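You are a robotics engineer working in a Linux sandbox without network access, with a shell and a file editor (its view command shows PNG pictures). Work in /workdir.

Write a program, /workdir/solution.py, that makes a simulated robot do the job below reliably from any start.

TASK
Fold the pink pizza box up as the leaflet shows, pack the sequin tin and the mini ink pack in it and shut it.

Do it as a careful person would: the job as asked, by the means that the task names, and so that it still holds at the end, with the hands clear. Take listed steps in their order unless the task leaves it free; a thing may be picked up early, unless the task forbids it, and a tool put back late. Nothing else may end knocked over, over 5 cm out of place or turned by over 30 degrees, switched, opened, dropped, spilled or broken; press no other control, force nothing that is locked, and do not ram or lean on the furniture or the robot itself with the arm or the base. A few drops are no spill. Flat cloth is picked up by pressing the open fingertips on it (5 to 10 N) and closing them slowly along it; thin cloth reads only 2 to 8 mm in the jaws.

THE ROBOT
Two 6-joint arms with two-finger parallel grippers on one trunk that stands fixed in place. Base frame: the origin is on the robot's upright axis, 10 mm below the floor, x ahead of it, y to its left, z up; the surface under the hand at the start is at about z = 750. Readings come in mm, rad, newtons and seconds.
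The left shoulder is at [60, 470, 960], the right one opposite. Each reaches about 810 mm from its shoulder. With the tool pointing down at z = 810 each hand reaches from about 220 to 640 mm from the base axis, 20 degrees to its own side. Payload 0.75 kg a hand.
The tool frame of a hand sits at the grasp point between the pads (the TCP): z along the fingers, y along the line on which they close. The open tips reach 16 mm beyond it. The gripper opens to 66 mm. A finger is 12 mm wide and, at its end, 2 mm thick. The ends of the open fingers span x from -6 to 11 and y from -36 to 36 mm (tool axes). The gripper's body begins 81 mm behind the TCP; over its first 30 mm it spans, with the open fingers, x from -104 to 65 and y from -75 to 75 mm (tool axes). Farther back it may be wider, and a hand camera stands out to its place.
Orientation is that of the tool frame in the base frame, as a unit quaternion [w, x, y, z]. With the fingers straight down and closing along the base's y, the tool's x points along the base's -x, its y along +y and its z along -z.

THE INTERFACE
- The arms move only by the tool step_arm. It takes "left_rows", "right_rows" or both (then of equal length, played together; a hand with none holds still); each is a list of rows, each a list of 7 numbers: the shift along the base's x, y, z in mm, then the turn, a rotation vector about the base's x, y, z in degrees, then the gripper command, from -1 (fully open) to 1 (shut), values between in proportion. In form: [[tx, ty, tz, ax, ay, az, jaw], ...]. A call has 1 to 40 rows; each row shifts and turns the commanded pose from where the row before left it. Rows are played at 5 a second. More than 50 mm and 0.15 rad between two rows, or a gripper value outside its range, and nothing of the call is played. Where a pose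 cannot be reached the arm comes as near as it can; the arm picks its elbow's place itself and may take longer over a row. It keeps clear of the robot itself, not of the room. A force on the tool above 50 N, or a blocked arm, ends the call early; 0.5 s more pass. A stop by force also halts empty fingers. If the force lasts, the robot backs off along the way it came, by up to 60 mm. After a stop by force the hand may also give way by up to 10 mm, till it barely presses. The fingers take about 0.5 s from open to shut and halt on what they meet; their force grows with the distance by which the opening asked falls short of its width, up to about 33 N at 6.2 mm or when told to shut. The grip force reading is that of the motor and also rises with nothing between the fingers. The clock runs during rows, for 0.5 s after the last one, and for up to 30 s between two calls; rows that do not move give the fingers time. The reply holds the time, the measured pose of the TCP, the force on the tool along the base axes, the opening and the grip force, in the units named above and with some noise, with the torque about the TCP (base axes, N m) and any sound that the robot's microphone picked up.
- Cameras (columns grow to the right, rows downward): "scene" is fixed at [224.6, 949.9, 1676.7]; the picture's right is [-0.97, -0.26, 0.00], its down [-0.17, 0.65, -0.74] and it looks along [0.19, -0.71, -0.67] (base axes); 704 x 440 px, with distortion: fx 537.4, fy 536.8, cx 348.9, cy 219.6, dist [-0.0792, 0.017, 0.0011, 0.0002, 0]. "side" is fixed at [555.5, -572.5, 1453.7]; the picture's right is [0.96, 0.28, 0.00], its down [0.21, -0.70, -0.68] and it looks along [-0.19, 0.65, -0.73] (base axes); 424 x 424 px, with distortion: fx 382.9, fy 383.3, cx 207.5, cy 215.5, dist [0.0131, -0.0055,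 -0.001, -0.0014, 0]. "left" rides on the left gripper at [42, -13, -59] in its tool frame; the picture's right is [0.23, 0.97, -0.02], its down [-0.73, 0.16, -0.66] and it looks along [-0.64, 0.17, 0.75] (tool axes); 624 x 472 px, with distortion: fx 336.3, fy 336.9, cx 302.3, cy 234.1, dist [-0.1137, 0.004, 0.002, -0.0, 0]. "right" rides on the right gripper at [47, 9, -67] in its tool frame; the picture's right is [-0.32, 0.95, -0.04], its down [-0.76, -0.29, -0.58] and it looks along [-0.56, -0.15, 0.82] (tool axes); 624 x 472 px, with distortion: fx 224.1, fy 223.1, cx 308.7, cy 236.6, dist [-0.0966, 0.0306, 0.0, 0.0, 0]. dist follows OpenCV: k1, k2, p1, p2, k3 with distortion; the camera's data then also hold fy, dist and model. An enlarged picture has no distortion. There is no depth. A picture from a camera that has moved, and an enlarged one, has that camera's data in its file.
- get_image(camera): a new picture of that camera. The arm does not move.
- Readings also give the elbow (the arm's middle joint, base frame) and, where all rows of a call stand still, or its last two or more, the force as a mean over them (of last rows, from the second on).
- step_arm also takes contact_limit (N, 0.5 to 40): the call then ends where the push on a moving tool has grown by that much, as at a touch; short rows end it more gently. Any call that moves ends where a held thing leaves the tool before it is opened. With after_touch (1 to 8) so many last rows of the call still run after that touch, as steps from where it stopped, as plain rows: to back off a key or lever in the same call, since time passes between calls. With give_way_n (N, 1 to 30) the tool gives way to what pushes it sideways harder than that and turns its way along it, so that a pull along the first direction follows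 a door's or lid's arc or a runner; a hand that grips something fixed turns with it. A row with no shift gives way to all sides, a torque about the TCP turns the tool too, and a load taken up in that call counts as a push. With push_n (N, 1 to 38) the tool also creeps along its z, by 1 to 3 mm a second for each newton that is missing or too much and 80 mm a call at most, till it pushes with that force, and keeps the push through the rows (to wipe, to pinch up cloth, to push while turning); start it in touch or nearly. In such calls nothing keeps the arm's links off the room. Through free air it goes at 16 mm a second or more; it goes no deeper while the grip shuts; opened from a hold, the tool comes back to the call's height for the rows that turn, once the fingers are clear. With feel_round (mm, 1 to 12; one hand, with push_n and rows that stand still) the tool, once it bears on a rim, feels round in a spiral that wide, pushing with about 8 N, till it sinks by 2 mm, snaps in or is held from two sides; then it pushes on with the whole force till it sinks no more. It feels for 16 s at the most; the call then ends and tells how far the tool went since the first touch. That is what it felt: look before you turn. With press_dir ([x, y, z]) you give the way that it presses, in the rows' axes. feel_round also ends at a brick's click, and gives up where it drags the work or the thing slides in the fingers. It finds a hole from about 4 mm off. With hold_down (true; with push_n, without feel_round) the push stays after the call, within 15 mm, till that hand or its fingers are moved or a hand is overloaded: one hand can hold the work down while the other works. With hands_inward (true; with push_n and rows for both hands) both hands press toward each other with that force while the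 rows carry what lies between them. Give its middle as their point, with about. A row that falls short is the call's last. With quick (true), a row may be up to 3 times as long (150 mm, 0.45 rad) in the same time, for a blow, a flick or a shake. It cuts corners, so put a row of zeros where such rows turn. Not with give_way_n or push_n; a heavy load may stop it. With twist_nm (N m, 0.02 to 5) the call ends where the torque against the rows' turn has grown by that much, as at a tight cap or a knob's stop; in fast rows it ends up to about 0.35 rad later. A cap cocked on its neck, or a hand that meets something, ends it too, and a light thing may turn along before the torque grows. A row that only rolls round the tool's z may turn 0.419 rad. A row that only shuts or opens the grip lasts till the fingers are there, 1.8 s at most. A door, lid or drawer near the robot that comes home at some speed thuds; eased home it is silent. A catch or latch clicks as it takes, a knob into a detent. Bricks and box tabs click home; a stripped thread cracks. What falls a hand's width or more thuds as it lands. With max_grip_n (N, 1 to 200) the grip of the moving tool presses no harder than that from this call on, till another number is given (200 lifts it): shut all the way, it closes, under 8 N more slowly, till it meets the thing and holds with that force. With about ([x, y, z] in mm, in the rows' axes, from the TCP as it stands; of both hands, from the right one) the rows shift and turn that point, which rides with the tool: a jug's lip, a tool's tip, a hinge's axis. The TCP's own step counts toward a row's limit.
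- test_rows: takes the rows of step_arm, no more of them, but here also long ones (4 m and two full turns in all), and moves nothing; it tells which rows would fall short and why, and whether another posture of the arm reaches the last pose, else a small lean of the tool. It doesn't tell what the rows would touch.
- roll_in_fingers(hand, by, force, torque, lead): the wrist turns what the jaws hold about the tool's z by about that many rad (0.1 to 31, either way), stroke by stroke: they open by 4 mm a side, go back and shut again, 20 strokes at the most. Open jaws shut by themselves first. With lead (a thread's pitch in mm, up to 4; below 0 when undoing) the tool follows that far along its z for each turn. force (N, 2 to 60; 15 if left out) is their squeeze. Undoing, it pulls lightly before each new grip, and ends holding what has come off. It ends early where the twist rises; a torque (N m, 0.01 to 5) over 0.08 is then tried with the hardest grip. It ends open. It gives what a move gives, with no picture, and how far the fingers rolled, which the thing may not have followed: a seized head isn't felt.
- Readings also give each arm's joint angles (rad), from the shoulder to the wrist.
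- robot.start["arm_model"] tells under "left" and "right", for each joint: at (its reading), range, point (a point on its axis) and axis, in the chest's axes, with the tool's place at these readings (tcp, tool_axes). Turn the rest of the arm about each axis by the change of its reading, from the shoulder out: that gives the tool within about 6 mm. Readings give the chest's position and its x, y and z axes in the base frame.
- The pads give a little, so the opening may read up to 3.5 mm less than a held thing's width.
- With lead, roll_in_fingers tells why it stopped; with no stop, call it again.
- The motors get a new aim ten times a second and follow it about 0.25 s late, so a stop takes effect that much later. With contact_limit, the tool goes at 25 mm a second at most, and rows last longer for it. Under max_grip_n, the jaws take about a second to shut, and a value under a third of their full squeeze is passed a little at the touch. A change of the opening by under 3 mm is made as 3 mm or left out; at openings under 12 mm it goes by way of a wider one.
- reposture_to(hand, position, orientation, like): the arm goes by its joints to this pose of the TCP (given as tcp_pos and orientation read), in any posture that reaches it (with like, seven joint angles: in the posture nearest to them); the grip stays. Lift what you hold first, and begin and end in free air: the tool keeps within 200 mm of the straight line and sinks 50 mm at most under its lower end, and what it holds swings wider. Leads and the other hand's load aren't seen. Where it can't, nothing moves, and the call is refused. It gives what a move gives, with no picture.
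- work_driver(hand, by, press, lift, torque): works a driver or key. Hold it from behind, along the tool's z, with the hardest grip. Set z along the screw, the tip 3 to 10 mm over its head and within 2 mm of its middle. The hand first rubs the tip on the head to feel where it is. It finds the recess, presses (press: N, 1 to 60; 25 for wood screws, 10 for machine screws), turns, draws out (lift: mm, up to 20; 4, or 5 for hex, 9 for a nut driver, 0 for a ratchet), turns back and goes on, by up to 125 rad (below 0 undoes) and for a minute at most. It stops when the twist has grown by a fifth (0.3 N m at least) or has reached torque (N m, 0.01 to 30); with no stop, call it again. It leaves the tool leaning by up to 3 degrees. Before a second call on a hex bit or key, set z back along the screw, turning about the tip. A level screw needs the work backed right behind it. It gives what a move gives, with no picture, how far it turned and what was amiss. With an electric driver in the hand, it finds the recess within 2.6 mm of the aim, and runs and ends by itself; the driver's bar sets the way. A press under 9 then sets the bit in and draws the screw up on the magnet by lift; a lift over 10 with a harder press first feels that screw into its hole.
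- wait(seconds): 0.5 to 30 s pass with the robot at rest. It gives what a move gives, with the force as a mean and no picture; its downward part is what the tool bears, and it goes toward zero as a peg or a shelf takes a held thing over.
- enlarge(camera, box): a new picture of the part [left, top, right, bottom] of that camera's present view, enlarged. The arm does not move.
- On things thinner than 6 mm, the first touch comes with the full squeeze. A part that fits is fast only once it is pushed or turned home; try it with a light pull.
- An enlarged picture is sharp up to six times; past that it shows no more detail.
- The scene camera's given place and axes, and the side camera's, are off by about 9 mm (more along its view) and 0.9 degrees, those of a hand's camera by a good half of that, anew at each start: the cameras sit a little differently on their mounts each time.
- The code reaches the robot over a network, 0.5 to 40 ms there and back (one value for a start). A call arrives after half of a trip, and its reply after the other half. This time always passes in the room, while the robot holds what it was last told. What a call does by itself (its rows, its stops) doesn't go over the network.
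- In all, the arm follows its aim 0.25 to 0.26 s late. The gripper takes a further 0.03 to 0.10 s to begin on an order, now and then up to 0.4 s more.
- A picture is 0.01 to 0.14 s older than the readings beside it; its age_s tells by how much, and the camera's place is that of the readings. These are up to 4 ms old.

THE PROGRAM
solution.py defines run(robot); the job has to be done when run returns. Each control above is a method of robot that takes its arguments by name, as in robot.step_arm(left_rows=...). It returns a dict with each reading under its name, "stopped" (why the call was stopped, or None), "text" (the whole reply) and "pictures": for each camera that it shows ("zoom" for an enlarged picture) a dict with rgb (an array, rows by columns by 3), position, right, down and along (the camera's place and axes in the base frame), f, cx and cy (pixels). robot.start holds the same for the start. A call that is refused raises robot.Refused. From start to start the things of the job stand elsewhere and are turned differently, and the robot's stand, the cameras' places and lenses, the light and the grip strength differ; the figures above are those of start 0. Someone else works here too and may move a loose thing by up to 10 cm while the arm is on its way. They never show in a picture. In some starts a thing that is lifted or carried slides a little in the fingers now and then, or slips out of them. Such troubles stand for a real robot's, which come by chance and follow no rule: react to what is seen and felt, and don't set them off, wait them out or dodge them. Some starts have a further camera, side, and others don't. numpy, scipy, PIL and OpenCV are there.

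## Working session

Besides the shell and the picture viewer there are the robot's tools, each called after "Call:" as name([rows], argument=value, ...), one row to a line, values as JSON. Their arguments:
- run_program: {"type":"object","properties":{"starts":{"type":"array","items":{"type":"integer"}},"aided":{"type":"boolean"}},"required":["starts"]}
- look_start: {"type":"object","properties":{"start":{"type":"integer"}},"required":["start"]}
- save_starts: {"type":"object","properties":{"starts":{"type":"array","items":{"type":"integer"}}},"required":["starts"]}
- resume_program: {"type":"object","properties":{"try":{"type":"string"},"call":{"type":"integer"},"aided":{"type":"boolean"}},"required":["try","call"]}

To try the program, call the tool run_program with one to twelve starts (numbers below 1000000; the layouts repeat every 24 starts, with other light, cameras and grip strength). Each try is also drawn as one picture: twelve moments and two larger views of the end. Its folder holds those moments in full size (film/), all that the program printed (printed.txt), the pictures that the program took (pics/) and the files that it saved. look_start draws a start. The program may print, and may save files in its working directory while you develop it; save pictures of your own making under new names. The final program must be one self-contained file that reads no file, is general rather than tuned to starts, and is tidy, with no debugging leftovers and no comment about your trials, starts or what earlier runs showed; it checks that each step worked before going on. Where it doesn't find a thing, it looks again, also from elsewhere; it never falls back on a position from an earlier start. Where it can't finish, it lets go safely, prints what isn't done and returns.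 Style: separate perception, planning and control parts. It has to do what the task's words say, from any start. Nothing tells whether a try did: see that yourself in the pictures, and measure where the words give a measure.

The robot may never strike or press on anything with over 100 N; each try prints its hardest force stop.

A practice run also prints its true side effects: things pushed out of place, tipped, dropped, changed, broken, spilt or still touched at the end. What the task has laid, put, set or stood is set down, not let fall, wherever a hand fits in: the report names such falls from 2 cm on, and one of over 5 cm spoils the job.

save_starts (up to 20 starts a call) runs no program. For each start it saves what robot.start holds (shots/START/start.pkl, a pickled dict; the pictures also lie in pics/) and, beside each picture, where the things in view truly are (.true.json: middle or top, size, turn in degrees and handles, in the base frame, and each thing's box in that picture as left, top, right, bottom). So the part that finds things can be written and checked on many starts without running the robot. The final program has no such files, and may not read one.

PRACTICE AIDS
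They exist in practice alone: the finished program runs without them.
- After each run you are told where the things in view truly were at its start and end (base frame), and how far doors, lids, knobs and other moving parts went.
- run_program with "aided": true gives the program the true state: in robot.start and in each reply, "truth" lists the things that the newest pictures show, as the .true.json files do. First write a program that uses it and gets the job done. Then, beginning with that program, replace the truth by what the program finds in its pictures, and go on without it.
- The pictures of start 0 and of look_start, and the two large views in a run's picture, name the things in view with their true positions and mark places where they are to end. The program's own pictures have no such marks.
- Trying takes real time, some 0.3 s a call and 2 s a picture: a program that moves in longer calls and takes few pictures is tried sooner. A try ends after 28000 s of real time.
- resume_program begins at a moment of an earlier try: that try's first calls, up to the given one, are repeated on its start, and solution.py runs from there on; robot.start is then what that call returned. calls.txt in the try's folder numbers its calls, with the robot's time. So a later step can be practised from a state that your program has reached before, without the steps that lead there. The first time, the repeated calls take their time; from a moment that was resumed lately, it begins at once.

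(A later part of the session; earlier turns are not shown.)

View /tmp/end102.png

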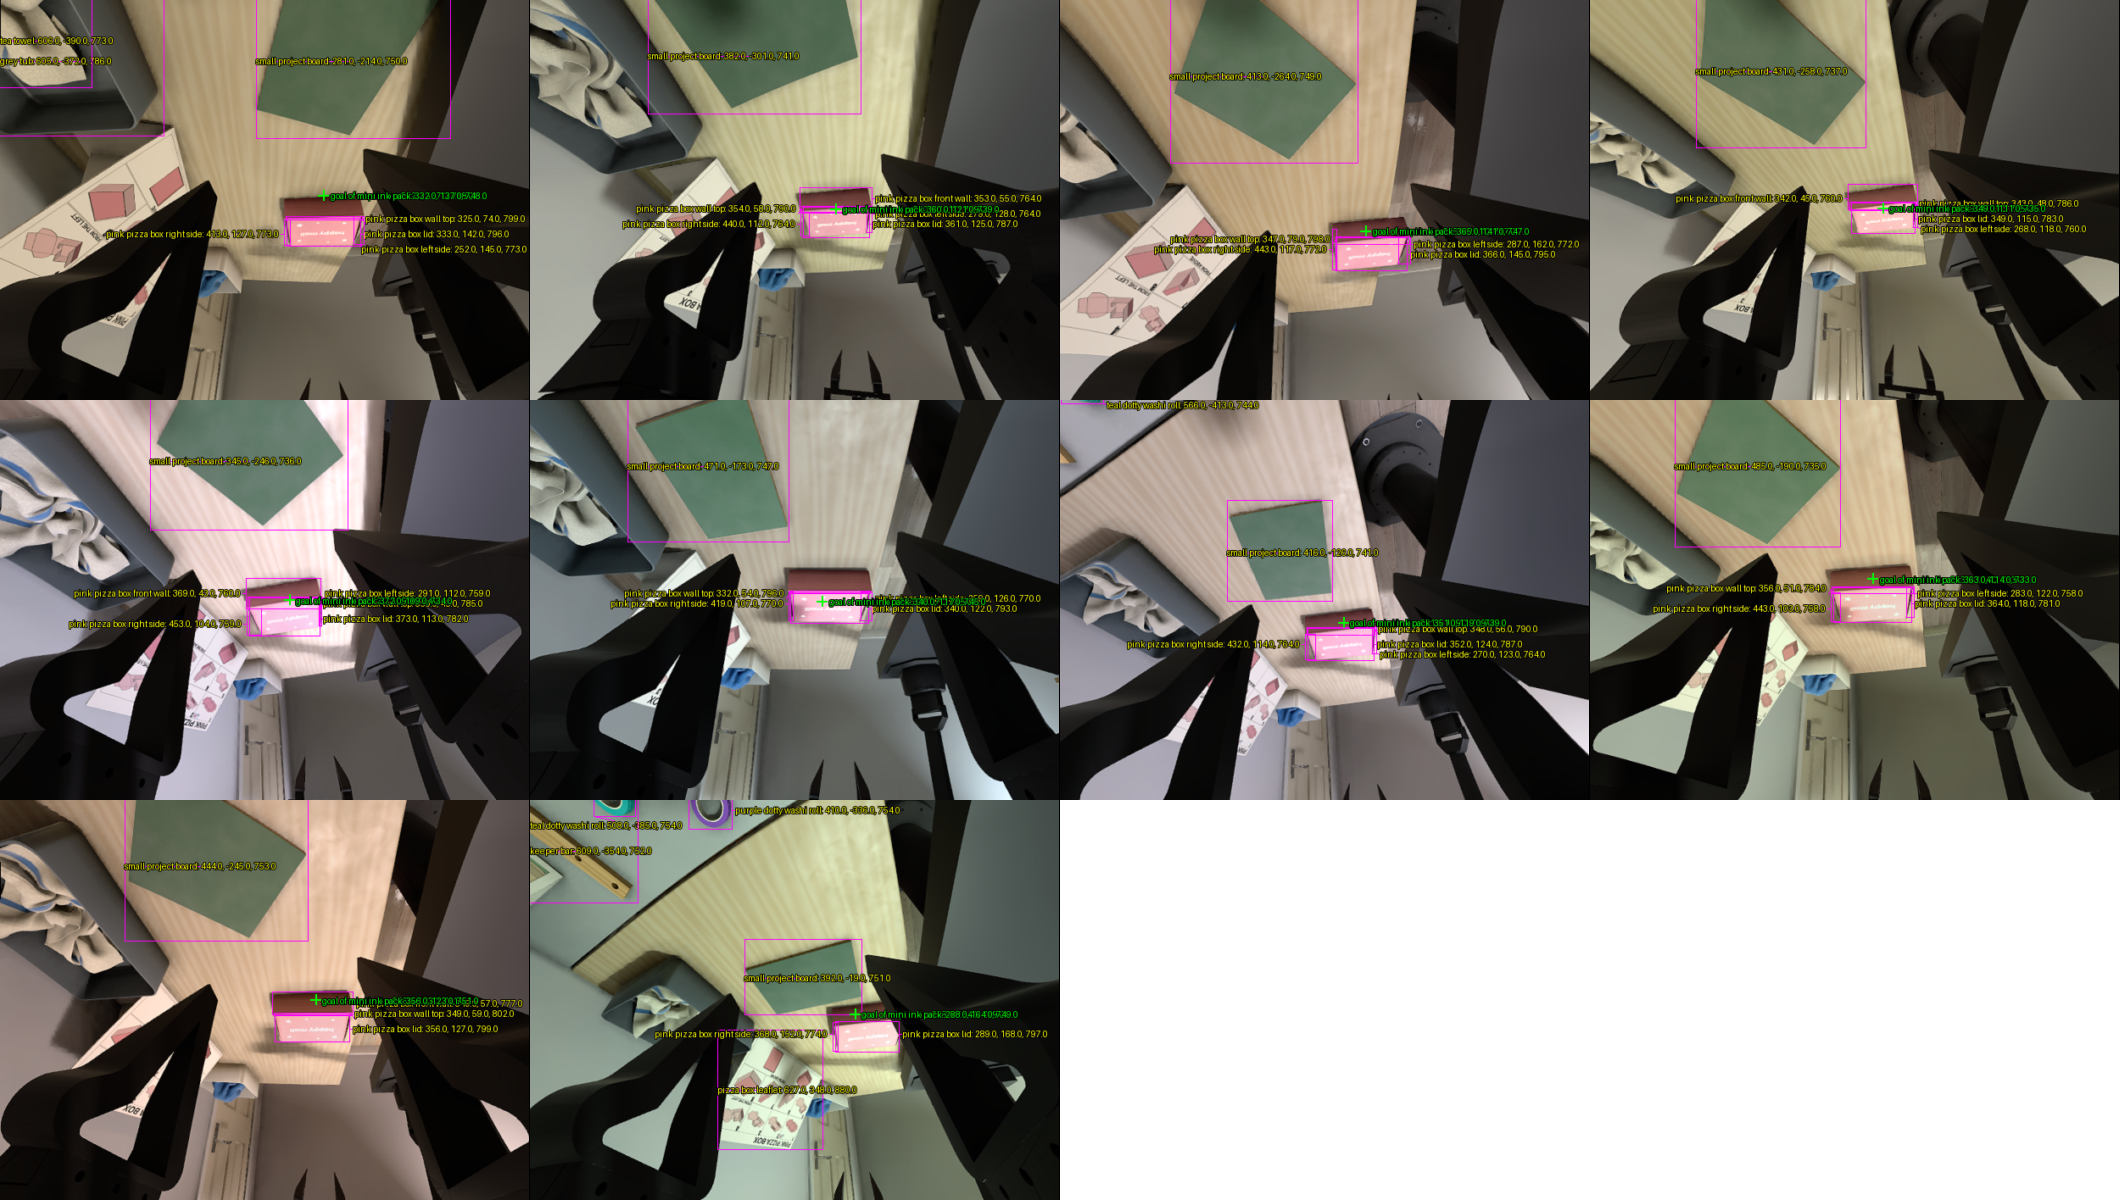

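```bash
cd /workdir; for d in runs/102_start28*; do echo "== $d"; tail -n 3 $d/printed.txt; done; echo; grep -niE "trial|start [0-9]|debug|todo|earlier run|xxx" solution.py; sed -n 1,40p solution.py
```

```text
== runs/102_start280
The box is folded, packed and shut.
== runs/102_start281
The box is folded, packed and shut.
== runs/102_start282
The box is folded, packed and shut.
== runs/102_start283
The box is folded, packed and shut.
== runs/102_start284
The box is folded, packed and shut.
== runs/102_start285
The box is folded, packed and shut.
== runs/102_start286
The box is folded, packed and shut.
== runs/102_start287
The box is folded, packed and shut.
== runs/102_start288
The box is folded, packed and shut.
== runs/102_start289
The box is folded, packed and shut.

"""Folds the pizza box as its leaflet shows, packs the tin and the ink pack, and shuts it.

Lengths are in mm and angles in degrees, but for joint angles and rotation vectors (rad).
"""
import re
from contextlib import suppress
from itertools import accumulate, chain, product, repeat

import cv2
import numpy as np
from scipy.ndimage import binary_opening
from scipy.optimize import least_squares, minimize
from scipy.spatial.transform import Rotation

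# ======================================================================================
# Geometry
# ======================================================================================

X, Y, Z = np.eye(3)
LEFT, RIGHT = 'left', 'right'


def sin(degrees):
    return np.sin(np.radians(degrees))


def cos(degrees):
    return np.cos(np.radians(degrees))


def wrap(degrees, period=360):
    return (degrees + period / 2) % period - period / 2


def bearing(v):
    return np.degrees(np.arctan2(v[1], v[0]))


def unit(v):
    v = np.asarray(v, float)
```

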